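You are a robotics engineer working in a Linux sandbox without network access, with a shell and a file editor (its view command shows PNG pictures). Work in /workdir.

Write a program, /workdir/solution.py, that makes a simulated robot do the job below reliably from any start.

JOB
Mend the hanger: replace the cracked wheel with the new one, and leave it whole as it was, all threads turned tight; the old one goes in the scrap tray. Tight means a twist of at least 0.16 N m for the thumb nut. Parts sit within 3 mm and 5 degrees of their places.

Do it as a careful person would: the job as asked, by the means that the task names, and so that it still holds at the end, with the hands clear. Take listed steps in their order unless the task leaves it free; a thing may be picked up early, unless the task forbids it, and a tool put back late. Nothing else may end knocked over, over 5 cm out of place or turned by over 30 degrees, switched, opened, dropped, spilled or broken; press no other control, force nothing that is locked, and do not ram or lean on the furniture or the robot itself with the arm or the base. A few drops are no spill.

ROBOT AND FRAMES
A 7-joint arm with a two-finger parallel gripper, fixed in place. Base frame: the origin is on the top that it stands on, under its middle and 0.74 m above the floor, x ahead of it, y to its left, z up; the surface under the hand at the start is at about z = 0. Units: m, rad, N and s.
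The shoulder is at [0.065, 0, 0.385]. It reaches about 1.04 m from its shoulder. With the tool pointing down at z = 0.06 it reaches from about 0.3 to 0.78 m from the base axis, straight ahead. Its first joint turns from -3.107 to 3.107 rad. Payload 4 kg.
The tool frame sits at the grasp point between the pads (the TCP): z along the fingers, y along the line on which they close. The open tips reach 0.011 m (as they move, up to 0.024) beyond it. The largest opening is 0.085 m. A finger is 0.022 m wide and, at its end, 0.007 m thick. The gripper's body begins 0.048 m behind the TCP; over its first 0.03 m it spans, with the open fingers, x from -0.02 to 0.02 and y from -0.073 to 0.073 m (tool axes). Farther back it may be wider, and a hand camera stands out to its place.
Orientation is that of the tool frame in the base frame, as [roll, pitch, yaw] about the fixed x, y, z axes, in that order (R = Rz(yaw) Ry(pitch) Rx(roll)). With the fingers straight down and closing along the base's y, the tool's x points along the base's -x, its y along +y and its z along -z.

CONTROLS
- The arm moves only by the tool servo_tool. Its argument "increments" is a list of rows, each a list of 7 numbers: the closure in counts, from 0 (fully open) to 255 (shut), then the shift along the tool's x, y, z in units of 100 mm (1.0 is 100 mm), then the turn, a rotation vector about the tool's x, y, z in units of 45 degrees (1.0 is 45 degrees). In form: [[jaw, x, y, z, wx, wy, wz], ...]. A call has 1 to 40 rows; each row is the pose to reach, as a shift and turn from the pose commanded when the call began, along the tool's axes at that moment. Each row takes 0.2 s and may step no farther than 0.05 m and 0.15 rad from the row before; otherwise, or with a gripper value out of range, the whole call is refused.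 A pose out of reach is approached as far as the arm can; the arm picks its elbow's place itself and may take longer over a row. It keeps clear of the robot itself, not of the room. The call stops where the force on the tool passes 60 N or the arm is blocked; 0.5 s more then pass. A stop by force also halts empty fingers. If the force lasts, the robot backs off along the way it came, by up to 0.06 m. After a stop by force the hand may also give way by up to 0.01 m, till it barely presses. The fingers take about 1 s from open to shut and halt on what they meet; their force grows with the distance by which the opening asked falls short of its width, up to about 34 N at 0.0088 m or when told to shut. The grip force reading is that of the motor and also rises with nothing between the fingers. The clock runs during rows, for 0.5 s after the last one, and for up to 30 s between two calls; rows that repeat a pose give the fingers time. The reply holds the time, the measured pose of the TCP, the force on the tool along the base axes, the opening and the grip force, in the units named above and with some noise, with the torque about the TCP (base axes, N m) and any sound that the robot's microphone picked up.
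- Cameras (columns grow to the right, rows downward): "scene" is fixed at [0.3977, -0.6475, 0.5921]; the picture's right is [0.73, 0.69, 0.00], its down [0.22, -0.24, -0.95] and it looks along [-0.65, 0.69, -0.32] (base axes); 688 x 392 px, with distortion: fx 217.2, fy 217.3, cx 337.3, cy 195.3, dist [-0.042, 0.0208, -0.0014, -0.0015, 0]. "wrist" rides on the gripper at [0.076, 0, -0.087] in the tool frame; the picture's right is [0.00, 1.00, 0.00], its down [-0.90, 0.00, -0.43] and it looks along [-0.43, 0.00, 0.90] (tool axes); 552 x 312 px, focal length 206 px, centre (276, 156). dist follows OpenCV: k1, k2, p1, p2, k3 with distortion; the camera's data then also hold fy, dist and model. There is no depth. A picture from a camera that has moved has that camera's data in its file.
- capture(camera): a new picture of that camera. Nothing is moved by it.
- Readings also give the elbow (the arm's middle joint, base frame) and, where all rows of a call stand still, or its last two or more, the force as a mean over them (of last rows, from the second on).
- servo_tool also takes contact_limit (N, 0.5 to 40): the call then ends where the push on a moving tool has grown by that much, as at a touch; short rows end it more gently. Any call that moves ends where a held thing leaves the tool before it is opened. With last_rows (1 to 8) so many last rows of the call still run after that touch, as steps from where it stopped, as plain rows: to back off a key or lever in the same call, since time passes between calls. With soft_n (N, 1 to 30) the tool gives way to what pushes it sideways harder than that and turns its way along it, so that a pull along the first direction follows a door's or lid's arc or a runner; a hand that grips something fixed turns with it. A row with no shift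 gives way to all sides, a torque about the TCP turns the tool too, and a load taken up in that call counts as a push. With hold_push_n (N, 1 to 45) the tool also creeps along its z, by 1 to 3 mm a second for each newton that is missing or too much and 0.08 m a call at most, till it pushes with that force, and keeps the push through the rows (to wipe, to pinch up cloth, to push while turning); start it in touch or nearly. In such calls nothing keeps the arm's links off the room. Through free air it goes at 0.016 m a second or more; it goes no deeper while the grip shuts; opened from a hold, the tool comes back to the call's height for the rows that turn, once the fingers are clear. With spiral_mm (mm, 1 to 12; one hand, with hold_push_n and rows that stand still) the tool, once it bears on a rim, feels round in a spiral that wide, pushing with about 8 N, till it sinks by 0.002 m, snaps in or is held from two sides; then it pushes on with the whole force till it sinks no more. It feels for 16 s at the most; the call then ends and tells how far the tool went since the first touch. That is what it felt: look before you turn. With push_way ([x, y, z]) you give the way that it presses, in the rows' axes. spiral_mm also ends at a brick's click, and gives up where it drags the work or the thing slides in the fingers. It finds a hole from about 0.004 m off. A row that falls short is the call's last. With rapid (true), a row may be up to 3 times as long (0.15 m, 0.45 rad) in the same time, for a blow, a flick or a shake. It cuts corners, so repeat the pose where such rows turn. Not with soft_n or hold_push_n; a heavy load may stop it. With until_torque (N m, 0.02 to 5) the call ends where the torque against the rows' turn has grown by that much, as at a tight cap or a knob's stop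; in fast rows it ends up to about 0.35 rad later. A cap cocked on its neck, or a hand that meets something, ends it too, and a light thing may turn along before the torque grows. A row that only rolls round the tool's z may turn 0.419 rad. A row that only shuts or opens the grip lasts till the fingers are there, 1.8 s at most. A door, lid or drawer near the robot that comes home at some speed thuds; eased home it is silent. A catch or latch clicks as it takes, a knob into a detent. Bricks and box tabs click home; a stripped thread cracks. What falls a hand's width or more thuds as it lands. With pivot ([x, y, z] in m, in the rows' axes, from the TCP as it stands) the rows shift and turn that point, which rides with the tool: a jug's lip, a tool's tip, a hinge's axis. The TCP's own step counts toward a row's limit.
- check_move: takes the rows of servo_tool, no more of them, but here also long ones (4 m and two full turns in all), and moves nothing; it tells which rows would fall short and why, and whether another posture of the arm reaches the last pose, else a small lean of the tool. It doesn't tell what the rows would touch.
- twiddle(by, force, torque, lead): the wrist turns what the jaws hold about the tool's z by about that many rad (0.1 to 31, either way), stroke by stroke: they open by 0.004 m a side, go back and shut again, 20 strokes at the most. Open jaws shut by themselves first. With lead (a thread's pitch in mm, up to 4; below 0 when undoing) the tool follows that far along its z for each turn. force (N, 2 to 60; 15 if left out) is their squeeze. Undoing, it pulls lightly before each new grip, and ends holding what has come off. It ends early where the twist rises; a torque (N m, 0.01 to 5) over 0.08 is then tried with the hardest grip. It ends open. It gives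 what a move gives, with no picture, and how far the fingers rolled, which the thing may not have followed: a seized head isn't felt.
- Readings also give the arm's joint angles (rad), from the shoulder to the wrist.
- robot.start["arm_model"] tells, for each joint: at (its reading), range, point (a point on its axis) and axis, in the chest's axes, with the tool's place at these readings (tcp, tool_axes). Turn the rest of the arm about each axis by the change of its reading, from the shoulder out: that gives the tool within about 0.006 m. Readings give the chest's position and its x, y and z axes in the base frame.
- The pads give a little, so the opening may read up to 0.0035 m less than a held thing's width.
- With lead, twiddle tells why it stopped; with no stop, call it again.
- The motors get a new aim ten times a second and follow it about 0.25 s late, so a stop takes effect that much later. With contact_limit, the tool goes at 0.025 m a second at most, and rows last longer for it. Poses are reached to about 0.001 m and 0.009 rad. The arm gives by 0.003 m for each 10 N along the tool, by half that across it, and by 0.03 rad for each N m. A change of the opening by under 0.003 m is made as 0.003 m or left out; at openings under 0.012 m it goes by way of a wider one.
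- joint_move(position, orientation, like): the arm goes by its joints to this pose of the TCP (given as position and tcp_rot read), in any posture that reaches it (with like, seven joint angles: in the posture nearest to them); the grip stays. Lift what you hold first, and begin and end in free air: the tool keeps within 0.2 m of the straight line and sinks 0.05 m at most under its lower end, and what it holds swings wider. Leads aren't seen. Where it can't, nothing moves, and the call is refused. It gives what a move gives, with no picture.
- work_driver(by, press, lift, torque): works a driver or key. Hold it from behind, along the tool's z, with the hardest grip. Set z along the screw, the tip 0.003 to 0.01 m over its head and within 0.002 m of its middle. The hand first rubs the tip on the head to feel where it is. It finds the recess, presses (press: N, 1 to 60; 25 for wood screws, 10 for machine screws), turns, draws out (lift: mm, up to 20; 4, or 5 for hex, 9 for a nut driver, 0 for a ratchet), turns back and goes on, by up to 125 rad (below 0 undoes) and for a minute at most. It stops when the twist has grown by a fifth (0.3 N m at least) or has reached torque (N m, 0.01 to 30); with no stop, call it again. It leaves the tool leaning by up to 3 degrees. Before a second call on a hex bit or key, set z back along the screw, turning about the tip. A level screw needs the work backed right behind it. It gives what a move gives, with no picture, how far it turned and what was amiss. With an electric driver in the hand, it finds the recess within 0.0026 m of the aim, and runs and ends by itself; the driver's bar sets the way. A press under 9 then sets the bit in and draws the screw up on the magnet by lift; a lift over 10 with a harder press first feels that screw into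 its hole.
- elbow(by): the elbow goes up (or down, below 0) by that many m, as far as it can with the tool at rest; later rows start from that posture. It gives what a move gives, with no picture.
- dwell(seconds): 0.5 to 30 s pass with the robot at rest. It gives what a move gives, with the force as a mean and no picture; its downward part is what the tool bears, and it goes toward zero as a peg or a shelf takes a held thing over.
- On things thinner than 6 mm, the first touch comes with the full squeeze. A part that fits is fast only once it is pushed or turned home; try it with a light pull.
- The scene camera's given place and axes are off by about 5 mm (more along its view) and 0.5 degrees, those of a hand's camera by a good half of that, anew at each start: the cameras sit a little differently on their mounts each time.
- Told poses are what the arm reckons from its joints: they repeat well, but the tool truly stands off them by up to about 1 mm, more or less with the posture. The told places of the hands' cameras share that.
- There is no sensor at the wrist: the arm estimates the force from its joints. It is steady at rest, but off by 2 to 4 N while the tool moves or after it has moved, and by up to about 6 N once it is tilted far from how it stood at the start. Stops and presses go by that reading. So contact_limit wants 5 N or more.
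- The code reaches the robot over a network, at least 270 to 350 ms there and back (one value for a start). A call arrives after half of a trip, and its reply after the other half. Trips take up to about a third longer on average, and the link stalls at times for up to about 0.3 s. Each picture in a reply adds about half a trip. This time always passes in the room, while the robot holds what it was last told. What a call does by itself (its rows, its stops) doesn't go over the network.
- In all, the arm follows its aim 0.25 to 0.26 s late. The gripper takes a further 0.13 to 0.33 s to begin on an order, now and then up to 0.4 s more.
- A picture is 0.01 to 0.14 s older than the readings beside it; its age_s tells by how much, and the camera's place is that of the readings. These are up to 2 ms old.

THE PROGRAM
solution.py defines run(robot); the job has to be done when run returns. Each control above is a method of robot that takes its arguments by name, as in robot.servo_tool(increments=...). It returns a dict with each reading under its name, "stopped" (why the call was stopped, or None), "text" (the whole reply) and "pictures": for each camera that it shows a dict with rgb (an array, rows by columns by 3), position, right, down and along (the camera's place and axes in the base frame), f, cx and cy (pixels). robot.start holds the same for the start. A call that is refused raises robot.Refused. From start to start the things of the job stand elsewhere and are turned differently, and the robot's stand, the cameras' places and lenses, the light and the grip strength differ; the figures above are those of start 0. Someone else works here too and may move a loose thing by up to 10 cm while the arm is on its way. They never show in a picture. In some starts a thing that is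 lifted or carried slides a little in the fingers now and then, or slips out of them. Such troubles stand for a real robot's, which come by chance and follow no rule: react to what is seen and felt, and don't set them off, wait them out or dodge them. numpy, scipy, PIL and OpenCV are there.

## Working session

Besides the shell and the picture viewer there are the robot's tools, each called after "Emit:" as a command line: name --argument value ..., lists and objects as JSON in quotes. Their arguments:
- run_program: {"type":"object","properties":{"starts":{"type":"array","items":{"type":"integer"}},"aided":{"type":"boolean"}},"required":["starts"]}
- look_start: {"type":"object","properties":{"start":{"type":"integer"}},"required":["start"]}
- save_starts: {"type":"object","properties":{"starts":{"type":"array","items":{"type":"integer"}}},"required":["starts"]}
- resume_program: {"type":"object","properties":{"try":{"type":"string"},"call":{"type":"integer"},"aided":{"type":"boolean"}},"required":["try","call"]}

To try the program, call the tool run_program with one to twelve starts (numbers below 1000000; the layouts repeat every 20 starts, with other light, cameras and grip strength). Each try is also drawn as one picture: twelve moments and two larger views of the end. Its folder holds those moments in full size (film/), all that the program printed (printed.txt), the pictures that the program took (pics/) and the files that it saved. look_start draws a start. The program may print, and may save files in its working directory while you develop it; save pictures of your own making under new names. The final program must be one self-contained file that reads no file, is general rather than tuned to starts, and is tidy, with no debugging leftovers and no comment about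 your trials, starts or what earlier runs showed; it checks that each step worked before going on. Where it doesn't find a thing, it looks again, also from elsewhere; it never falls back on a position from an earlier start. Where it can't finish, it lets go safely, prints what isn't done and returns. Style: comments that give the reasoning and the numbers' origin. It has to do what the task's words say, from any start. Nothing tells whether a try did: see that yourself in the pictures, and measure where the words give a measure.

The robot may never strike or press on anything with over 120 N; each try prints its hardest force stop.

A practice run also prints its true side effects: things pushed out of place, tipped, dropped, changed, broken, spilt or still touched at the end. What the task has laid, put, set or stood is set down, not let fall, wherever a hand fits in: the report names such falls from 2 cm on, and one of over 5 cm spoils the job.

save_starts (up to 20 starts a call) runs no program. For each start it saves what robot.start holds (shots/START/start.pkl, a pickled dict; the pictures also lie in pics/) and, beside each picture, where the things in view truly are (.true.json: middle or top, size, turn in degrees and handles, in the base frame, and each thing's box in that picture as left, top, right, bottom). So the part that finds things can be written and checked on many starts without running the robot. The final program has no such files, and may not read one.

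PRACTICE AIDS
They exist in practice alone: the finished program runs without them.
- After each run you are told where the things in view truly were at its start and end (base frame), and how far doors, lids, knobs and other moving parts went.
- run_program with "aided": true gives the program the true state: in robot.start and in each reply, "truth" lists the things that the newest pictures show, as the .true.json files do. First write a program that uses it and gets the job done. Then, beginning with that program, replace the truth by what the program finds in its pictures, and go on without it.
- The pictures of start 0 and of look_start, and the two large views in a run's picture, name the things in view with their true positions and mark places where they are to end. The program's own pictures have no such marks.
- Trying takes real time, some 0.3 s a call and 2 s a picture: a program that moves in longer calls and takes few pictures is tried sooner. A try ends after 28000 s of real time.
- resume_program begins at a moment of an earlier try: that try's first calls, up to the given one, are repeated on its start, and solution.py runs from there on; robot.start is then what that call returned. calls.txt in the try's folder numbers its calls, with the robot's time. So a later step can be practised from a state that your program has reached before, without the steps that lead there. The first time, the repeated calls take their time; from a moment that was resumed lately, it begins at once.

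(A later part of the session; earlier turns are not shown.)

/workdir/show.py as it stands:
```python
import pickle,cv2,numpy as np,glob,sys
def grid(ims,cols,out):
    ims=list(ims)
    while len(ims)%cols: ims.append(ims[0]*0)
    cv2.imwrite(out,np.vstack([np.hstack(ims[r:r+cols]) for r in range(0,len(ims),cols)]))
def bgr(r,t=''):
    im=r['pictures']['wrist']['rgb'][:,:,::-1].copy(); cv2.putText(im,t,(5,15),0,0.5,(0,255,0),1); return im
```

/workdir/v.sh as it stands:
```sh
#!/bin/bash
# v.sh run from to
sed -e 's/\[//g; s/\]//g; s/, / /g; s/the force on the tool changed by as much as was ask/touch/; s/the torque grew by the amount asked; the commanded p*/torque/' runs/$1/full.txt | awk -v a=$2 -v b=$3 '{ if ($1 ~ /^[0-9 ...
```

Emit:
run_program --starts '[314,315,319,322,323,324,325,326,327,328,329,331]' --aided true

```text
start 314: the program ran to its end; ended at 1121 s after 445 calls; force stops 0; side effects: none; picture: runs/020_start314/film.png
truly, at the start (base frame, m): wheel middle [0.345, 0.19, 0.039], turned 0.0 degrees; wheel middle [0.604, 0.134, 0.009], turned 63.0 degrees; hanger cover plate middle [0.4, 0.19, 0.063], turned 0.0 degrees; thumb nut middle [0.345, 0.19, 0.074], turned 0.0 degrees; thumb nut middle [0.455, 0.19, 0.074], turned 0.0 degrees; cracked wheel middle [0.455, 0.19, 0.039], turned 0.0 degrees; scrap top [0.709, 0.344, 0.004], turned 28.0 degrees; leaflet middle [0.371, 0.503, 0.133], turned -2.0 degrees; plate rest middle [0.14, 0.3, 0.01], turned 0.0 degrees
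truly, at the end (base frame, m): wheel middle [0.345, 0.19, 0.039], turned 0.0 degrees; wheel middle [0.455, 0.19, 0.039], turned 69.0 degrees; hanger cover plate middle [0.4, 0.189, 0.063], turned 0.0 degrees; thumb nut middle [0.345, 0.19, 0.074], turned -83.0 degrees; thumb nut middle [0.455, 0.19, 0.074], turned -90.0 degrees; cracked wheel middle [0.709, 0.343, 0.013], turned -9.0 degrees; scrap top [0.709, 0.344, 0.004], turned 28.0 degrees; plate rest middle [0.14, 0.3, 0.01], turned 0.0 degrees; leaflet middle [0.371, 0.503, 0.133], turned -2.0 degrees; scrap tray middle [0.709, 0.344, 0.018], turned 28.0 degrees
150s call 56: the nut slipped out of the fingers; trying again
362s call 144: the spacer slipped out of the fingers; trying again
387s call 157: the spacer slipped out of the fingers; trying again
444s call 184: the cracked wheel slipped out of the fingers; trying again
575s call 241: the cover plate slipped out of the fingers; trying again
615s call 259: something keeps the fingers from the cover plate; trying again
654s call 276: the cover plate slipped out of the fingers; trying again
693s call 294: something keeps the fingers from the cover plate; trying again
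735s call 312: something keeps the fingers from the cover plate; trying again
776s call 330: the cover plate slipped out of the fingers; trying again
968s call 391: the nut isn't where it was; trying again
left: [] 1121s 438 calls

start 315: the program ran to its end; ended at 297 s after 146 calls; force stops 0; side effects: none; picture: runs/020_start315/film.png
truly, at the start (base frame, m): wheel middle [0.445, 0.19, 0.039], turned 0.0 degrees; wheel middle [0.675, 0.221, 0.009], turned 163.0 degrees; hanger cover plate middle [0.5, 0.19, 0.063], turned 0.0 degrees; thumb nut middle [0.445, 0.19, 0.074], turned 0.0 degrees; thumb nut middle [0.555, 0.19, 0.074], turned 0.0 degrees; cracked wheel middle [0.555, 0.19, 0.039], turned 0.0 degrees; scrap top [0.843, 0.285, 0.004], turned 25.0 degrees
truly, at the end (base frame, m): wheel middle [0.445, 0.19, 0.039], turned 0.0 degrees; wheel middle [0.675, 0.221, 0.009], turned 163.0 degrees; hanger cover plate middle [0.501, 0.19, 0.063], turned 0.0 degrees; thumb nut middle [0.445, 0.19, 0.074], turned 0.0 degrees; thumb nut middle [0.511, 0.169, 0.026], turned -93.0 degrees; cracked wheel middle [0.555, 0.19, 0.039], turned 0.0 degrees; scrap top [0.843, 0.285, 0.004], turned 25.0 degrees; leaflet middle [0.51, 0.498, 0.133], turned 6.0 degrees; plate rest middle [0.24, 0.3, 0.01], turned 0.0 degrees; scrap tray middle [0.843, 0.285, 0.018], turned 25.0 degrees
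162s call 56: the nut slipped out of the fingers; trying again
191s call 74: something keeps the fingers from the nut; trying again
228s call 96: something keeps the fingers from the nut; trying again
293s call 143: Stopped: the nut is nowhere to be seen. Not done: take off the nuts; take off the cover plate; take off the spacer; put the cracked wheel in the tray; fit the new wheel; fit the spacer; fit the cover plate; screw on and tighten the nuts.
left: ['take off the nuts', 'take off the cover plate', 'take off the spacer', 'put the cracked wheel in the tray', 'fit the new wheel', 'fit the spacer', 'fit the cover plate', 'screw on and tighten the nuts'] 297s 145 calls

start 319: the program ran to its end; ended at 1573 s after 729 calls; force stops 0; side effects: none; picture: runs/020_start319/film.png
truly, at the start (base frame, m): wheel middle [0.445, 0.19, 0.039], turned 0.0 degrees; wheel middle [0.806, 0.131, 0.009], turned 49.0 degrees; hanger cover plate middle [0.5, 0.19, 0.063], turned 0.0 degrees; thumb nut middle [0.445, 0.19, 0.074], turned 0.0 degrees; thumb nut middle [0.555, 0.19, 0.074], turned 0.0 degrees; cracked wheel middle [0.555, 0.19, 0.039], turned 0.0 degrees; scrap top [0.75, 0.271, 0.004], turned -3.0 degrees; leaflet middle [0.484, 0.504, 0.133], turned -2.0 degrees; plate rest middle [0.24, 0.3, 0.01], turned 0.0 degrees
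truly, at the end (base frame, m): wheel middle [0.445, 0.19, 0.039], turned -1.0 degrees; wheel middle [0.555, 0.189, 0.039], turned 40.0 degrees; hanger cover plate middle [0.5, 0.19, 0.063], turned 0.0 degrees; thumb nut middle [0.445, 0.19, 0.074], turned -91.0 degrees; thumb nut middle [0.555, 0.19, 0.074], turned -141.0 degrees; cracked wheel middle [0.751, 0.272, 0.013], turned -144.0 degrees; scrap top [0.751, 0.271, 0.004], turned -3.0 degrees; plate rest middle [0.238, 0.3, 0.01], turned 0.0 degrees; leaflet middle [0.484, 0.504, 0.133], turned -2.0 degrees; scrap tray middle [0.751, 0.271, 0.018], turned -3.0 degrees
152s call 56: the nut slipped out of the fingers; trying again
177s call 71: the nut slipped out of the fingers; trying again
204s call 87: the nut didn't lie flat; trying again
241s call 106: the nut didn't lie flat; trying again
287s call 127: the nut didn't lie flat; trying again
338s call 149: the nut slipped out of the fingers; trying again
365s call 164: the nut didn't lie flat; trying again
403s call 183: the nut didn't lie flat; trying again
404s call 184: the nut slipped out of the fingers; trying again
430s call 199: the nut slipped out of the fingers; trying again
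467s call 222: the nut didn't lie flat; trying again
506s call 241: the nut didn't lie flat; trying again
743s call 336: the spacer slipped out of the fingers; trying again
802s call 365: the cracked wheel slipped out of the fingers; trying again
836s call 383: something keeps the fingers from the cracked wheel; trying again
871s call 402: something keeps the fingers from the cracked wheel; trying again
905s call 421: the cracked wheel slipped out of the fingers; trying again
937s call 439: the cracked wheel slipped out of the fingers; trying again
1002s call 471: the new wheel slipped out of the fingers; trying again
1030s call 486: the new wheel didn't lie flat; trying again
1356s call 625: the nut slipped out of the fingers; trying again
1398s call 652: the nut slipped out of the fingers; trying again
left: [] 1573s 719 calls

start 322: the program ran to its end; ended at 1114 s after 433 calls; force stops 0; side effects: none; picture: runs/020_start322/film.png
truly, at the start (base frame, m): wheel middle [0.395, 0.09, 0.039], turned 0.0 degrees; wheel middle [0.673, 0.175, 0.009], turned 144.0 degrees; hanger cover plate middle [0.45, 0.09, 0.063], turned 0.0 degrees; thumb nut middle [0.395, 0.09, 0.074], turned 0.0 degrees; thumb nut middle [0.505, 0.09, 0.074], turned 0.0 degrees; cracked wheel middle [0.505, 0.09, 0.039], turned 0.0 degrees; scrap top [0.701, 0.003, 0.004], turned -20.0 degrees; scrap tray middle [0.701, 0.003, 0.018], turned -20.0 degrees
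truly, at the end (base frame, m): wheel middle [0.395, 0.09, 0.039], turned 0.0 degrees; wheel middle [0.505, 0.09, 0.039], turned 143.0 degrees; hanger cover plate middle [0.451, 0.089, 0.063], turned 0.0 degrees; thumb nut middle [0.395, 0.09, 0.074], turned -101.0 degrees; thumb nut middle [0.505, 0.09, 0.074], turned -121.0 degrees; cracked wheel middle [0.702, 0.004, 0.013], turned 0.0 degrees; scrap top [0.701, 0.003, 0.004], turned -20.0 degrees; plate rest middle [0.19, 0.2, 0.01], turned 0.0 degrees; leaflet middle [0.468, 0.374, 0.133], turned 2.0 degrees; scrap tray middle [0.701, 0.003, 0.018], turned -20.0 degrees
323s call 115: the cover plate slipped out of the fingers; trying again
366s call 133: something keeps the fingers from the cover plate; trying again
408s call 151: the cover plate slipped out of the fingers; trying again
448s call 168: the cover plate slipped out of the fingers; trying again
489s call 186: something keeps the fingers from the cover plate; trying again
564s call 222: the spacer slipped out of the fingers; trying again
693s call 278: the spacer slipped out of the fingers; trying again
724s call 294: the spacer slipped out of the fingers; trying again
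777s call 319: the fingers missed the cover plate; trying again
835s call 344: the nut isn't where it was; trying again
left: [] 1114s 427 calls

start 323: the program ran to its end; ended at 1081 s after 429 calls; force stops 0; side effects: none; picture: runs/020_start323/film.png
truly, at the start (base frame, m): wheel middle [0.395, 0.29, 0.039], turned 0.0 degrees; wheel middle [0.674, 0.304, 0.009], turned 47.0 degrees; hanger cover plate middle [0.45, 0.29, 0.063], turned 0.0 degrees; thumb nut middle [0.395, 0.29, 0.074], turned 0.0 degrees; thumb nut middle [0.505, 0.29, 0.074], turned 0.0 degrees; cracked wheel middle [0.505, 0.29, 0.039], turned 0.0 degrees; scrap top [0.805, 0.369, 0.004], turned -4.0 degrees
truly, at the end (base frame, m): wheel middle [0.395, 0.29, 0.039], turned 0.0 degrees; wheel middle [0.505, 0.29, 0.039], turned 38.0 degrees; hanger cover plate middle [0.45, 0.29, 0.063], turned 0.0 degrees; thumb nut middle [0.395, 0.29, 0.074], turned -120.0 degrees; thumb nut middle [0.505, 0.29, 0.074], turned 164.0 degrees; cracked wheel middle [0.806, 0.368, 0.013], turned -7.0 degrees; scrap top [0.805, 0.369, 0.004], turned -4.0 degrees; plate rest middle [0.19, 0.4, 0.01], turned 0.0 degrees; leaflet middle [0.432, 0.591, 0.133], turned 4.0 degrees
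153s call 56: the nut slipped out of the fingers; trying again
187s call 74: the nut slipped out of the fingers; trying again
217s call 90: the nut slipped out of the fingers; trying again
404s call 165: the cover plate slipped out of the fingers; trying again
446s call 183: something keeps the fingers from the cover plate; trying again
488s call 202: something keeps the fingers from the cover plate; trying again
719s call 302: the cover plate slipped out of the fingers; trying again
755s call 318: the cover plate slipped out of the fingers; trying again
802s call 340: the nut isn't where it was; trying again
left: [] 1081s 423 calls

start 324: the program ran to its end; ended at 315 s after 164 calls; force stops 0; side effects: none; picture: runs/020_start324/film.png
truly, at the start (base frame, m): wheel middle [0.345, 0.14, 0.039], turned 0.0 degrees; wheel middle [0.642, 0.021, 0.009], turned -148.0 degrees; hanger cover plate middle [0.4, 0.14, 0.063], turned 0.0 degrees; thumb nut middle [0.345, 0.14, 0.074], turned 0.0 degrees; thumb nut middle [0.455, 0.14, 0.074], turned 0.0 degrees; cracked wheel middle [0.455, 0.14, 0.039], turned 0.0 degrees; scrap top [0.656, 0.209, 0.004], turned -17.0 degrees; leaflet middle [0.403, 0.473, 0.133], turned 0.0 degrees; scrap tray middle [0.656, 0.209, 0.018], turned -17.0 degrees
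truly, at the end (base frame, m): wheel middle [0.345, 0.14, 0.039], turned 0.0 degrees; wheel middle [0.642, 0.021, 0.009], turned -148.0 degrees; hanger cover plate middle [0.4, 0.14, 0.063], turned 0.0 degrees; thumb nut middle [0.345, 0.14, 0.074], turned 0.0 degrees; thumb nut middle [0.46, 0.095, 0.026], turned -3.0 degrees; cracked wheel middle [0.455, 0.14, 0.039], turned 1.0 degrees; scrap top [0.656, 0.209, 0.004], turned -17.0 degrees; scrap tray middle [0.656, 0.209, 0.018], turned -17.0 degrees; leaflet middle [0.403, 0.473, 0.133], turned 0.0 degrees; plate rest middle [0.14, 0.25, 0.01], turned 0.0 degrees
149s call 56: the nut slipped out of the fingers; trying again
243s call 114: something keeps the fingers from the nut; trying again
312s call 161: Stopped: the nut is nowhere to be seen. Not done: take off the nuts; take off the cover plate; take off the spacer; put the cracked wheel in the tray; fit the new wheel; fit the spacer; fit the cover plate; screw on and tighten the nuts.
left: ['take off the nuts', 'take off the cover plate', 'take off the spacer', 'put the cracked wheel in the tray', 'fit the new wheel', 'fit the spacer', 'fit the cover plate', 'screw on and tighten the nuts'] 315s 163 calls

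start 325: the program ran to its end; ended at 1335 s after 550 calls; force stops 0; side effects: none; picture: runs/020_start325/film.png
truly, at the start (base frame, m): wheel middle [0.395, 0.14, 0.039], turned 0.0 degrees; wheel middle [0.604, 0.132, 0.009], turned -23.0 degrees; hanger cover plate middle [0.45, 0.14, 0.063], turned 0.0 degrees; thumb nut middle [0.395, 0.14, 0.074], turned 0.0 degrees; thumb nut middle [0.505, 0.14, 0.074], turned 0.0 degrees; cracked wheel middle [0.505, 0.14, 0.039], turned 0.0 degrees; scrap top [0.761, 0.172, 0.004], turned 39.0 degrees
truly, at the end (base frame, m): wheel middle [0.395, 0.14, 0.039], turned 0.0 degrees; wheel middle [0.505, 0.139, 0.039], turned -23.0 degrees; hanger cover plate middle [0.45, 0.14, 0.063], turned 0.0 degrees; thumb nut middle [0.395, 0.14, 0.074], turned -71.0 degrees; thumb nut middle [0.505, 0.14, 0.074], turned -177.0 degrees; cracked wheel middle [0.76, 0.172, 0.013], turned -9.0 degrees; scrap top [0.761, 0.172, 0.004], turned 39.0 degrees; plate rest middle [0.19, 0.25, 0.01], turned 0.0 degrees; leaflet middle [0.465, 0.456, 0.133], turned -5.0 degrees; scrap tray middle [0.761, 0.172, 0.018], turned 39.0 degrees
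157s call 58: the nut slipped out of the fingers; trying again
185s call 73: the nut didn't lie flat; trying again
191s call 76: the nut slipped out of the fingers; trying again
213s call 89: the fingers missed the nut; trying again
243s call 105: the nut didn't lie flat; trying again
280s call 124: the nut didn't lie flat; trying again
287s call 127: the nut slipped out of the fingers; trying again
315s call 142: the nut didn't lie flat; trying again
353s call 161: the nut didn't lie flat; trying again
400s call 182: the nut didn't lie flat; trying again
588s call 252: the nut slipped out of the fingers; trying again
647s call 281: the cover plate slipped out of the fingers; trying again
743s call 323: the cracked wheel slipped out of the fingers; trying again
867s call 379: the cover plate slipped out of the fingers; trying again
909s call 397: something keeps the fingers from the cover plate; trying again
951s call 415: something keeps the fingers from the cover plate; trying again
997s call 434: something keeps the fingers from the cover plate; trying again
1048s call 458: the nut isn't where it was; trying again
left: [] 1335s 543 calls

start 326: the program ran to its end; ended at 1669 s after 654 calls; force stops 2, the hardest at 60 N; side effects: none; picture: runs/020_start326/film.png
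truly, at the start (base frame, m): wheel middle [0.445, 0.19, 0.039], turned 0.0 degrees; wheel middle [0.612, 0.046, 0.009], turned 126.0 degrees; hanger cover plate middle [0.5, 0.19, 0.063], turned 0.0 degrees; thumb nut middle [0.445, 0.19, 0.074], turned 0.0 degrees; thumb nut middle [0.555, 0.19, 0.074], turned 0.0 degrees; cracked wheel middle [0.555, 0.19, 0.039], turned 0.0 degrees; scrap top [0.808, 0.236, 0.004], turned 137.0 degrees; plate rest middle [0.24, 0.3, 0.01], turned 0.0 degrees; leaflet middle [0.544, 0.472, 0.133], turned 5.0 degrees
truly, at the end (base frame, m): steel spacer middle [0.446, 0.19, 0.054], turned -1.0 degrees; wheel middle [0.445, 0.19, 0.039], turned 0.0 degrees; steel spacer middle [0.555, 0.189, 0.024], turned 23.0 degrees; steel spacer middle [0.614, 0.127, 0.006], turned 141.0 degrees; wheel middle [0.604, 0.079, 0.009], turned 53.0 degrees; hanger cover plate middle [0.541, 0.217, 0.021], turned 0.0 degrees; thumb nut middle [0.378, -0.042, 0.008], turned -158.0 degrees; thumb nut middle [0.478, -0.042, 0.008], turned 111.0 degrees; cracked wheel middle [0.806, 0.236, 0.013], turned 57.0 degrees; scrap top [0.807, 0.237, 0.004], turned 138.0 degrees; leaflet middle [0.544, 0.472, 0.133], turned 5.0 degrees; scrap tray middle [0.807, 0.237, 0.018], turned 138.0 degrees; plate rest middle [0.24, 0.3, 0.01], turned 0.0 degrees
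305s call 111: the cover plate slipped out of the fingers; trying again
346s call 129: something keeps the fingers from the cover plate; trying again
415s call 161: the spacer slipped out of the fingers; trying again
445s call 177: the spacer slipped out of the fingers; trying again
505s call 206: the cracked wheel slipped out of the fingers; trying again
540s call 224: something keeps the fingers from the cracked wheel; trying again
606s call 257: the new wheel slipped out of the fingers; trying again
636s call 272: the new wheel didn't lie flat; trying again
678s call 292: the new wheel slipped out of the fingers; trying again
710s call 308: the new wheel slipped out of the fingers; trying again
740s call 323: the new wheel didn't lie flat; trying again
856s call 368: the cover plate slipped out of the fingers; trying again
888s call 384: the cover plate slipped out of the fingers; trying again
933s call 402: something keeps the fingers from the cover plate; trying again
1001s call 425: something keeps the fingers from the cover plate; trying again
1213s call 485: the hand was held back on its way up; trying again
1260s call 505: the hand was held back on its way up; trying again
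1307s call 524: something keeps the fingers from the cover plate; trying again
1351s call 542: something keeps the fingers from the cover plate; trying again
1396s call 560: something keeps the fingers from the cover plate; trying again
1439s call 578: something keeps the fingers from the cover plate; trying again
1482s call 596: something keeps the fingers from the cover plate; trying again
1654s call 643: Stopped: the cover plate is nowhere to be seen. Not done: fit the cover plate; screw on and tighten the nuts.
left: ['fit the cover plate', 'screw on and tighten the nuts'] 1668s 645 calls

start 327: the program ran to its end; ended at 1105 s after 434 calls; force stops 0; side effects: none; picture: runs/020_start327/film.png
truly, at the start (base frame, m): wheel middle [0.395, 0.14, 0.039], turned 0.0 degrees; wheel middle [0.635, 0.181, 0.009], turned -122.0 degrees; hanger cover plate middle [0.45, 0.14, 0.063], turned 0.0 degrees; thumb nut middle [0.395, 0.14, 0.074], turned 0.0 degrees; thumb nut middle [0.505, 0.14, 0.074], turned 0.0 degrees; cracked wheel middle [0.505, 0.14, 0.039], turned 0.0 degrees; scrap top [0.767, 0.159, 0.004], turned -8.0 degrees; leaflet middle [0.502, 0.435, 0.133], turned 3.0 degrees; plate rest middle [0.19, 0.25, 0.01], turned 0.0 degrees; scrap tray middle [0.767, 0.159, 0.018], turned -8.0 degrees
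truly, at the end (base frame, m): wheel middle [0.395, 0.14, 0.039], turned 0.0 degrees; wheel middle [0.505, 0.14, 0.039], turned -120.0 degrees; hanger cover plate middle [0.45, 0.14, 0.063], turned 0.0 degrees; thumb nut middle [0.395, 0.14, 0.074], turned -94.0 degrees; thumb nut middle [0.505, 0.14, 0.074], turned 53.0 degrees; cracked wheel middle [0.768, 0.159, 0.013], turned -99.0 degrees; scrap top [0.767, 0.159, 0.004], turned -8.0 degrees; plate rest middle [0.19, 0.25, 0.01], turned 0.0 degrees; leaflet middle [0.502, 0.435, 0.133], turned 3.0 degrees; scrap tray middle [0.767, 0.159, 0.018], turned -8.0 degrees
288s call 106: the nut slipped out of the fingers; trying again
402s call 158: the cracked wheel slipped out of the fingers; trying again
565s call 228: the nut slipped out of the fingers; trying again
627s call 252: the nut didn't catch the thread; trying again
659s call 266: the nut didn't lie flat; trying again
696s call 285: the nut didn't lie flat; trying again
743s call 306: the nut didn't lie flat; trying again
788s call 327: the nut slipped out of the fingers; trying again
952s call 377: the fingers missed the nut; trying again
left: [] 1104s 430 calls

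start 328: the program ran to its end; ended at 1117 s after 449 calls; force stops 0; side effects: none; picture: runs/020_start328/film.png
truly, at the start (base frame, m): steel spacer middle [0.295, 0.24, 0.054], turned 0.0 degrees; wheel middle [0.295, 0.24, 0.039], turned 0.0 degrees; wheel middle [0.541, 0.161, 0.009], turned -53.0 degrees; hanger cover plate middle [0.35, 0.24, 0.063], turned 0.0 degrees; thumb nut middle [0.295, 0.24, 0.074], turned 0.0 degrees; thumb nut middle [0.405, 0.24, 0.074], turned 0.0 degrees; cracked wheel middle [0.405, 0.24, 0.039], turned 0.0 degrees; scrap top [0.598, 0.315, 0.004], turned 177.0 degrees; leaflet middle [0.345, 0.559, 0.133], turned 4.0 degrees; plate rest middle [0.09, 0.35, 0.01], turned 0.0 degrees
truly, at the end (base frame, m): steel spacer middle [0.295, 0.24, 0.054], turned 0.0 degrees; wheel middle [0.295, 0.24, 0.039], turned 0.0 degrees; wheel middle [0.405, 0.24, 0.039], turned -54.0 degrees; hanger cover plate middle [0.349, 0.24, 0.063], turned 0.0 degrees; thumb nut middle [0.295, 0.24, 0.074], turned -116.0 degrees; thumb nut middle [0.405, 0.24, 0.074], turned -127.0 degrees; cracked wheel middle [0.598, 0.316, 0.013], turned -26.0 degrees; scrap top [0.599, 0.315, 0.004], turned 177.0 degrees; plate rest middle [0.09, 0.35, 0.01], turned 0.0 degrees; leaflet middle [0.345, 0.559, 0.133], turned 4.0 degrees; scrap tray middle [0.599, 0.315, 0.018], turned 177.0 degrees
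332s call 131: the spacer slipped out of the fingers; trying again
390s call 158: the cracked wheel slipped out of the fingers; trying again
417s call 173: the cracked wheel didn't lie flat; trying again
567s call 235: the cover plate slipped out of the fingers; trying again
623s call 257: something keeps the fingers from the cover plate; trying again
662s call 275: something keeps the fingers from the cover plate; trying again
697s call 292: the cover plate slipped out of the fingers; trying again
736s call 309: the cover plate slipped out of the fingers; trying again
777s call 327: something keeps the fingers from the cover plate; trying again
827s call 351: the nut isn't where it was; trying again
976s call 398: the nut isn't where it was; trying again
left: [] 1117s 444 calls

start 329: the program ran to its end; ended at 832 s after 329 calls; force stops 0; side effects: none; picture: runs/020_start329/film.png
truly, at the start (base frame, m): wheel middle [0.345, 0.14, 0.039], turned 0.0 degrees; wheel middle [0.591, 0.025, 0.009], turned -179.0 degrees; hanger cover plate middle [0.4, 0.14, 0.063], turned 0.0 degrees; thumb nut middle [0.345, 0.14, 0.074], turned 0.0 degrees; thumb nut middle [0.455, 0.14, 0.074], turned 0.0 degrees; cracked wheel middle [0.455, 0.14, 0.039], turned 0.0 degrees; scrap top [0.643, 0.213, 0.004], turned -85.0 degrees; leaflet middle [0.443, 0.444, 0.133], turned -8.0 degrees; plate rest middle [0.14, 0.25, 0.01], turned 0.0 degrees
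truly, at the end (base frame, m): wheel middle [0.345, 0.14, 0.039], turned 0.0 degrees; wheel middle [0.455, 0.14, 0.039], turned -173.0 degrees; hanger cover plate middle [0.399, 0.14, 0.063], turned 0.0 degrees; thumb nut middle [0.345, 0.14, 0.074], turned 0.0 degrees; thumb nut middle [0.455, 0.14, 0.074], turned -119.0 degrees; cracked wheel middle [0.647, 0.213, 0.013], turned 0.0 degrees; scrap top [0.643, 0.213, 0.004], turned -85.0 degrees; plate rest middle [0.14, 0.25, 0.01], turned 0.0 degrees; leaflet middle [0.443, 0.444, 0.133], turned -8.0 degrees; scrap tray middle [0.643, 0.213, 0.018], turned -85.0 degrees
149s call 56: the nut slipped out of the fingers; trying again
349s call 143: the spacer slipped out of the fingers; trying again
433s call 185: the new wheel slipped out of the fingers; trying again
left: [] 832s 326 calls

start 331: the program ran to its end; ended at 1230 s after 484 calls; force stops 0; side effects: none; picture: runs/020_start331/film.png
truly, at the start (base frame, m): wheel middle [0.395, 0.19, 0.039], turned 0.0 degrees; wheel middle [0.591, 0.034, 0.009], turned 13.0 degrees; hanger cover plate middle [0.45, 0.19, 0.063], turned 0.0 degrees; thumb nut middle [0.395, 0.19, 0.074], turned 0.0 degrees; thumb nut middle [0.505, 0.19, 0.074], turned 0.0 degrees; cracked wheel middle [0.505, 0.19, 0.039], turned 0.0 degrees; scrap top [0.722, 0.127, 0.004], turned 13.0 degrees; leaflet middle [0.548, 0.47, 0.133], turned -4.0 degrees; scrap tray middle [0.722, 0.127, 0.018], turned 13.0 degrees
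truly, at the end (base frame, m): wheel middle [0.395, 0.19, 0.039], turned 0.0 degrees; wheel middle [0.505, 0.19, 0.039], turned 14.0 degrees; hanger cover plate middle [0.45, 0.19, 0.063], turned 0.0 degrees; thumb nut middle [0.395, 0.19, 0.074], turned -146.0 degrees; thumb nut middle [0.505, 0.19, 0.074], turned -110.0 degrees; cracked wheel middle [0.723, 0.126, 0.013], turned 0.0 degrees; scrap top [0.722, 0.127, 0.004], turned 13.0 degrees; plate rest middle [0.19, 0.3, 0.01], turned 0.0 degrees; leaflet middle [0.548, 0.47, 0.133], turned -4.0 degrees; scrap tray middle [0.722, 0.127, 0.018], turned 13.0 degrees
294s call 104: the nut slipped out of the fingers; trying again
323s call 119: the nut didn't lie flat; trying again
362s call 138: the nut didn't lie flat; trying again
410s call 159: the nut didn't lie flat; trying again
463s call 181: the nut slipped out of the fingers; trying again
523s call 208: the cover plate slipped out of the fingers; trying again
566s call 227: the cover plate slipped out of the fingers; trying again
636s call 258: the spacer slipped out of the fingers; trying again
766s call 313: the spacer slipped out of the fingers; trying again
798s call 329: the spacer slipped out of the fingers; trying again
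836s call 347: something keeps the fingers from the spacer; trying again
930s call 388: the nut slipped out of the fingers; trying again
left: [] 1230s 476 calls
```

```bash
cd /workdir; F='PIC\|match\|spot\|##\|lower\|pick/grip\|DROP\|stopped\|drag 11'; ./v.sh 020_start326 384 525 260 | grep "$F" | sed 's/pick.reach_round.//; s/search.search.look_at.//' | cut -c1-235 | head -90
```

```text
## the cover plate slipped out of the fingers; trying again
389 PIC 68 look <ver plate 522 236 21 -3 t180>
391 PIC 69 look <ver plate 522 236 21 -3 t180>
   match (0.59 523 236 25 -35) (0.36 632 231 20 -35)
   spot cover plate False 523.1 236.1 124.7 -110.4
   match (0.59 523 236 25 -35) (0.36 632 231 20 -35)
   spot cover plate True 522.1 235.6 22.9 -57.8
394 PIC 70 look
   match (0.68 523 236 23 -58)
   spot cover plate True 522.5 235.7 22.9 -56.7
396 919s lower 21 cont=10 p 522.6 237.0 66.4 r 0.0 -0.058 F -1.0 0.7 0.3 Tz 0.35 w 55.1 gf 0 stopped in row 14: touch
400 929s drag/lower 20 cont=6 p 521.9 236.1 46.8 r 0.0 -0.058 F 0.1 1.2 0.6 Tz 0.2 w 0.0 gf 30 stopped in row 20: touch <ver plate 522 236 20 -3 t180>
401 932s drag 11 hold=12 p 535.6 225.2 46.9 r 0.003 -0.04 F -19.1 22.8 13.0 Tz 0.07 w 0.0 gf 22 <ver plate 536 225 20 -3 t180>
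## something keeps the fingers from the cover plate; trying again
408 PIC 71 look <ver plate 536 225 21 -3 t180>
410 PIC 72 look <ver plate 536 225 21 -3 t180>
   match (0.49 536 224 20 -35) (0.43 647 219 20 -35)
   spot cover plate False 522.5 235.7 22.9 -56.7
   match (0.49 536 224 20 -35) (0.43 647 219 20 -35)
   spot cover plate False 522.5 235.7 22.9 -56.7
412 PIC 73 look <ver plate 536 225 21 -3 t180>
414 PIC 74 look <ver plate 536 225 21 -3 t180>
   match (0.59 536 225 20 -35) (0.45 644 224 20 35)
   spot cover plate False 522.5 235.7 22.9 -56.7
   match (0.59 536 225 20 -35) (0.45 644 224 20 35)
   spot cover plate True 535.8 224.8 22.0 -58.6
417 PIC 75 look
   match (0.65 536 225 22 -59)
   spot cover plate True 536.1 225.0 22.0 -55.7
419 986s lower 20 cont=10 p 536.3 225.8 48.8 r 0.002 -0.056 F 0.0 1.5 -0.2 Tz 0.19 w 55.1 gf 0 stopped in row 18: touch <ver plate 536 225 21 -3 t180>
423 996s drag/lower 20 cont=6 p 535.9 225.8 47.0 r 0.002 -0.056 F -1.7 -0.3 -0.1 Tz 0.34 w 0.0 gf 31 stopped in row 20: touch <ver plate 536 225 20 -3 t180>
424 999s drag 11 hold=12 p 540.2 225.7 46.8 r -0.004 -0.052 F -34.2 35.8 14.1 Tz -0.66 w 0.0 gf 29 <ver plate 540 225 20 -3 t180>
## something keeps the fingers from the cover plate; trying again
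431 PIC 76 look <ver plate 540 223 21 -3 t180>
433 PIC 77 look <ver plate 540 223 21 -3 t180>
   match (0.49 540 223 20 -35) (0.42 650 218 20 -35)
   spot cover plate False 536.1 225.0 22.0 -55.7
   match (0.49 540 223 20 -35) (0.42 650 218 20 -35)
   spot cover plate False 536.1 225.0 22.0 -55.7
435 PIC 78 look <ver plate 540 223 21 -3 t180>
437 PIC 79 look <ver plate 540 223 21 -3 t180>
   match (0.43 649 213 25 -105) (0.3 525 214 75 -1571)
   spot cover plate False 536.1 225.0 22.0 -55.7
   match (0.43 649 213 25 -105) (0.3 525 214 75 -1571)
   spot cover plate False 536.1 225.0 22.0 -55.7
439 PIC 80 look <ver plate 540 223 21 -3 t180>
441 PIC 81 look <ver plate 540 223 21 -3 t180>
   match (0.5 774 269 30 803) (0.45 781 180 40 -733)
   spot cover plate False 536.1 225.0 22.0 -55.7
   match (0.5 774 269 30 803) (0.45 781 180 40 -733)
   spot cover plate False 536.1 225.0 22.0 -55.7
443 PIC 82 look <ver plate 540 223 21 -3 t180>
445 PIC 83 look <ver plate 540 223 21 -3 t180>
   match (0.38 495 254 50 -1571) (0.33 479 354 50 35)
   spot cover plate False 536.1 225.0 22.0 -55.7
   match (0.38 495 254 50 -1571) (0.33 479 354 50 35)
   spot cover plate False 536.1 225.0 22.0 -55.7
447 PIC 84 look <ver plate 540 223 21 -3 t180>
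449 PIC 85 look <ver plate 540 223 21 -3 t180>
   match (0.44 776 182 30 -733) (0.35 602 206 10 -1571)
   spot cover plate False 536.1 225.0 22.0 -55.7
   match (0.44 776 182 30 -733) (0.35 602 206 10 -1571)
   spot cover plate False 536.1 225.0 22.0 -55.7
451 PIC 86 look <ver plate 540 223 21 -3 t180>
453 PIC 87 look <ver plate 540 223 21 -3 t180>
   match (0.37 491 177 15 -35) (0.34 497 214 75 -1571)
   spot cover plate False 536.1 225.0 22.0 -55.7
   match (0.37 491 177 15 -35) (0.34 497 214 75 -1571)
   spot cover plate False 536.1 225.0 22.0 -55.7
455 PIC 88 look <ver plate 540 223 21 -3 t180>
457 PIC 89 look <ver plate 540 223 21 -3 t180>
   match (0.38 514 257 50 -1571) (0.37 409 400 25 -175)
   spot cover plate False 536.1 225.0 22.0 -55.7
   match (0.38 514 257 50 -1571) (0.37 409 400 25 -175)
   spot cover plate False 536.1 225.0 22.0 -55.7
459 PIC 90 look <ver plate 540 223 21 -3 t180>
461 PIC 91 look <ver plate 540 223 21 -3 t180>
   match (0.47 777 275 20 873) (0.38 547 306 65 -1571)
   spot cover plate False 536.1 225.0 22.0 -55.7
   match (0.47 777 275 20 873) (0.38 547 306 65 -1571)
   spot cover plate False 536.1 225.0 22.0 -55.7
463 PIC 92 look <ver plate 540 223 21 -3 t180>
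465 PIC 93 look <ver plate 540 223 21 -3 t180>
   match (0.37 773 267 35 873) (0.37 843 206 30 803)
   spot cover plate False 536.1 225.0 22.0 -55.7
   match (0.37 773 267 35 873) (0.37 843 206 30 803)
   spot cover plate False 536.1 225.0 22.0 -55.7
467 PIC 94 look <ver plate 540 223 21 -3 t180>
469 PIC 95 look <ver plate 540 223 21 -3 t180>
   match (0.28 644 -181 5 -35) (0.27 431 -181 5 35)
```

View /workdir/runs/020_start326/film.png

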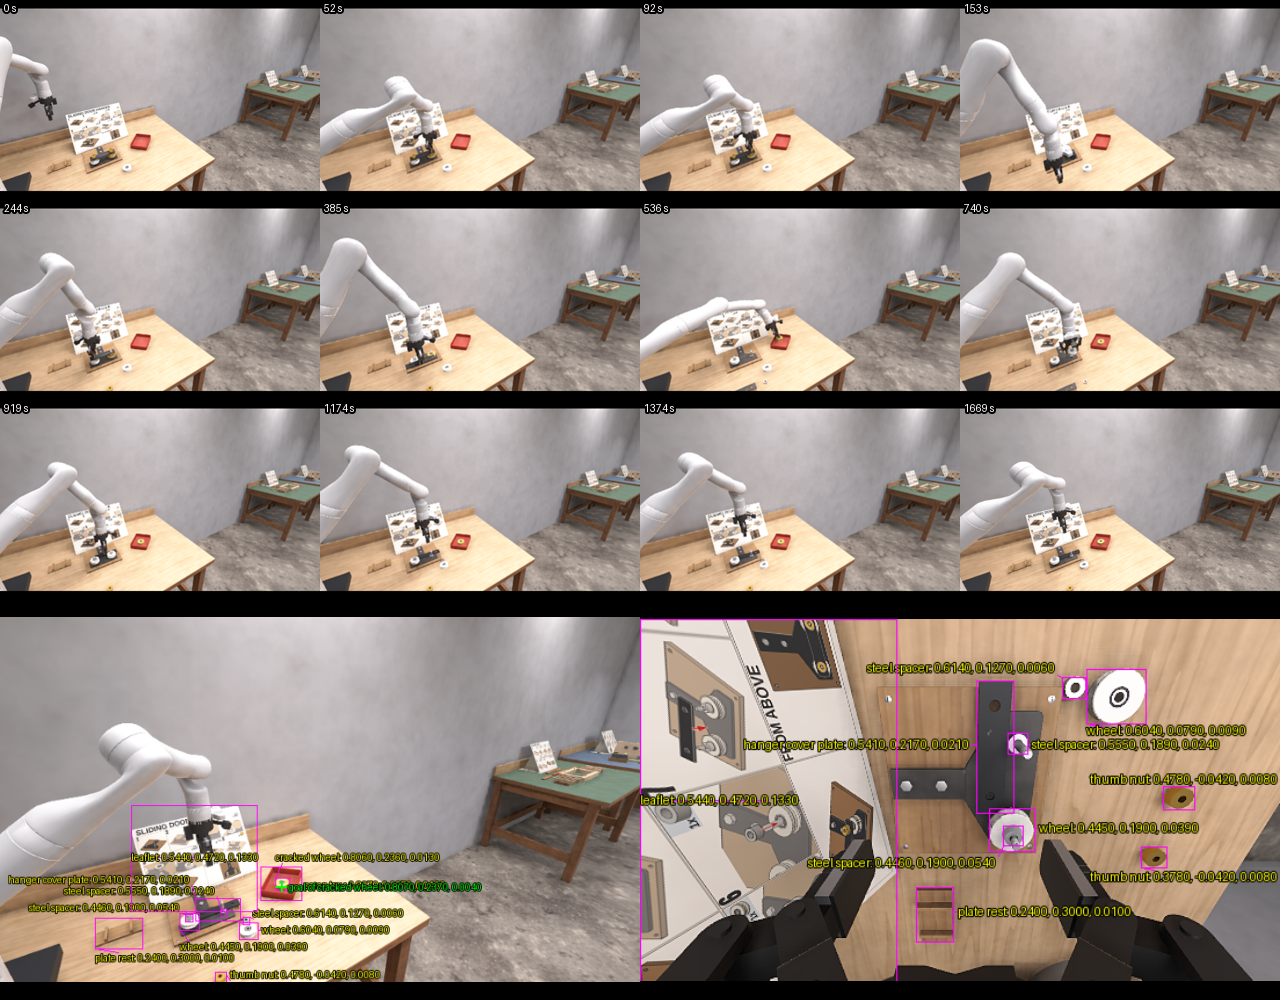

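```bash
cd /workdir && F='PIC\|match\|spot\|##\|lower\|pick/grip\|DROP\|stopped\|drag 11'; for r in 020_start315 020_start324; do ./v.sh $r 56 125 260 | grep "$F" | sed 's/pick.reach_round.//; s/search.search.look_at.//; s/<thumb nut [0-9]* [0-9]* 74 0 t0>//' | uniq | cut -c1-200 | grep -v "False" | head -42; echo; done; ./v.sh 020_start327 228 252 260 | grep "$F" | sed 's/pick.reach_round.//; s/search.search.look_at.//' | cut -c1-200
```

```text
## the nut slipped out of the fingers; trying again
61 PIC 6 look  <thumb nut 511 169 26 -93 t180>
63 PIC 7 look  <thumb nut 511 169 26 -93 t180>
   match (0.79 445 189 81 0) (0.64 510 167 31 0)
   match (0.79 445 189 81 0) (0.64 510 167 31 0)
   spot nut True 510.9 168.0 30.6 0.1
66 PIC 8 look
   match (0.55 511 167 31 0)
68 180s lower 20 cont=10 p 511.5 167.8 86.2 r 0.0 0.0 F -1.6 -0.5 1.3 Tz -0.11 w 42.8 gf 0 stopped in row 10: touch <ver plate 500 190 62 0 t0>
72 186s drag/lower 20 cont=6 p 510.3 167.1 88.1 r 0.0 0.0 F -1.8 0.4 0.6 Tz -0.19 w 0.0 gf 25 stopped in row 9: touche
73 190s drag 11 hold=12 p 539.4 140.1 48.6 r 0.0 0.001 F -2.5 -0.8 -0.5 Tz 0.0 w 0.0 gf 24
## something keeps the fingers from the nut; trying again
79 PIC 9 look  <thumb nut 511 169 26 -93 t180>
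81 PIC 10 look  <thumb nut 511 169 26 -93 t180>
   match (0.78 444 189 81 0) (0.35 601 153 16 0)
   match (0.78 444 189 81 0) (0.35 601 153 16 0)
83 PIC 11 look  <thumb nut 511 169 26 -93 t180>
85 PIC 12 look  <thumb nut 511 169 26 -93 t180>
   match (0.52 518 156 51 0) (0.39 601 150 16 0)
   match (0.52 518 156 51 0) (0.39 601 150 16 0)
   spot nut True 517.3 155.9 50.4 0.1
88 PIC 13 look
   match (0.46 519 167 50 0)
90 215s lower 16 cont=10 p 517.5 156.3 86.4 r 0.0 0.4 F -2.2 -0.2 1.9 Tz 0.0 w 42.8 gf 0 stopped in row 10: touch
94 223s drag/lower 15 cont=6 p 517.4 156.0 72.2 r 0.0 0.4 F -2.6 -0.9 0.0 Tz -0.2 w 0.0 gf 32
95 226s drag 11 hold=12 p 544.9 132.5 35.3 r -0.001 0.407 F -7.2 3.7 12.1 Tz -0.04 w 0.0 gf 32
## something keeps the fingers from the nut; trying again
101 PIC 14 look  <thumb nut 511 169 26 -93 t180>
103 PIC 15 look  <thumb nut 511 169 26 -93 t180>
   match (0.79 445 190 81 0) (0.38 513 168 36 0)
   match (0.79 445 190 81 0) (0.38 513 168 36 0)
105 PIC 16 look  <thumb nut 511 169 26 -93 t180>
107 PIC 17 look  <thumb nut 511 169 26 -93 t180>
   match (0.35 523 145 66 0) (0.27 576 144 86 0)
   match (0.35 523 145 66 0) (0.27 576 144 86 0)
109 PIC 18 look  <thumb nut 511 169 26 -93 t180>
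111 PIC 19 look  <thumb nut 511 169 26 -93 t180>
   match (0.38 604 152 16 0) (0.33 672 218 16 0)
   match (0.38 604 152 16 0) (0.33 672 218 16 0)
113 PIC 20 look  <thumb nut 511 169 26 -93 t180>
115 PIC 21 look  <thumb nut 511 169 26 -93 t180>
   match (0.87 445 189 81 0) (0.38 399 152 16 0)

## the nut slipped out of the fingers; trying again
61 PIC 6 look  <thumb nut 458 101 25 124 t54>
63 PIC 7 look  <thumb nut 458 101 25 124 t54>
   match (0.48 458 99 21 1) (0.37 503 102 16 1)
   match (0.48 458 99 21 1) (0.37 503 102 16 1)
65 PIC 8 look  <thumb nut 458 101 25 124 t54>
67 PIC 9 look  <thumb nut 458 101 25 124 t54>
   match (0.19 369 -233 81 1) (0.16 556 -234 81 1)
   match (0.19 369 -233 81 1) (0.16 556 -234 81 1)
69 PIC 10 look  <thumb nut 458 101 25 124 t54>
71 PIC 11 look  <thumb nut 458 101 25 124 t54>
   match (0.35 504 102 16 1) (0.34 460 99 21 1)
   match (0.35 504 102 16 1) (0.34 460 99 21 1)
73 PIC 12 look  <thumb nut 458 101 25 124 t54>
75 PIC 13 look  <thumb nut 458 101 25 124 t54>
   match (0.82 345 140 81 1) (0.34 300 102 16 1)
   match (0.82 345 140 81 1) (0.34 300 102 16 1)
77 PIC 14 look  <thumb nut 458 101 25 124 t54>
79 PIC 15 look  <thumb nut 458 101 25 124 t54>
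   match (0.3 644 19 16 1) (0.27 644 -6 71 1)
   match (0.3 644 19 16 1) (0.27 644 -6 71 1)
81 PIC 16 look  <thumb nut 458 101 25 124 t54>
83 PIC 17 look  <thumb nut 458 101 25 124 t54>
   match (0.16 256 -234 81 1) (0.15 410 -230 86 1)
   match (0.16 256 -234 81 1) (0.15 410 -230 86 1)
85 PIC 18 look  <thumb nut 458 101 25 124 t54>
87 PIC 19 look  <thumb nut 458 101 25 124 t54>
   match (0.78 345 140 81 1) (0.34 399 279 21 1)
   match (0.78 345 140 81 1) (0.34 399 279 21 1)
89 PIC 20 look  <thumb nut 458 101 25 124 t54>
91 PIC 21 look  <thumb nut 458 101 25 124 t54>
   match (0.33 505 103 16 1) (0.31 505 285 16 1)
   match (0.33 505 103 16 1) (0.31 505 285 16 1)
93 PIC 22 look  <thumb nut 458 101 25 124 t54>
95 PIC 23 look  <thumb nut 458 101 25 124 t54>
   match (0.34 641 24 16 1) (0.28 674 24 71 1)
   match (0.34 641 24 16 1) (0.28 674 24 71 1)
97 PIC 24 look  <thumb nut 458 101 25 124 t54>
99 PIC 25 look  <thumb nut 458 101 25 124 t54>
   match (0.19 572 -281 16 1) (0.19 556 -250 91 1)
   match (0.19 572 -281 16 1) (0.19 556 -250 91 1)
101 PIC 26 look  <thumb nut 458 101 25 124 t54>

## the nut slipped out of the fingers; trying again
233 PIC 30 look <thumb nut 381 -13 8 112 t0> <thumb nut 525 72 8 52 t180>
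235 PIC 31 look <thumb nut 381 -13 8 112 t0> <thumb nut 525 72 8 52 t180>
   match (0.84 524 73 16 -1) (0.38 394 140 76 -1)
   spot nut True 524.8 72.2 14.1 -0.5
238 PIC 32 look
   match (0.87 526 71 16 -1)
   spot nut True 526.2 71.7 16.0 -0.5
240 588s lower 22 cont=10 p 525.8 71.5 25.7 r 0.004 1.595 F 0.2 -0.2 1.1 Tz -0.1 w 43.2 gf 0 <thumb nut 525 72 8 52 t180>
241 590s pick/grip 1 p 525.9 71.6 26.1 r 0.002 1.597 F 0.2 -0.3 1.3 Tz -0.1 w 29.3 gf 38 <thumb nut 526 72 8 53 t180>
242 PIC 33 pick/look
   match (0.62 526 75 16 -1)
   spot nut True 526.3 74.8 16.0 -0.5
247 606s screw_on/slide_on/lower 10 cont=8 p 507.8 137.9 104.0 r -0.003 2.603 F 0.7 -0.9 2.2 Tz -0.03 w 29.3 gf 38 stopped in row 9: touche <thumb nut 507 138 86 111 t180>
248 612s screw_on/slide_on/feel 4 hold=8 spir=3 p 505.5 139.0 91.2 r 0.009 2.602 F 0.4 -1.0 7.3 Tz 0.12 w 29.3 gf 38 the tool went since the first touch: -0.0027 0.0014 -0.013 stopped in row 4: it san
## the nut didn't catch the thread; trying again
```

```bash
cd /workdir && cat > t22.py <<'E'
from dat import *
ims=[]
for d,idx in (('020_start315',(6,7,-22)),('020_start324',(6,7,-22)),):
    L=pickle.load(open(f'runs/{d}/log.pkl','rb'))
    ims+=[bgr(L[i],f'{d} {i}') for i in idx]
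L=pickle.load(open('runs/020_start327/log.pkl','rb'))
ims+=[bgr(r,f"327 {r['n']}") for r in L if r['tag']=='pick/look' and 228<r['n']<290]
grid(ims[:9],3,'view/a.png')
E
python t22.py
```

```text
(no output)
```

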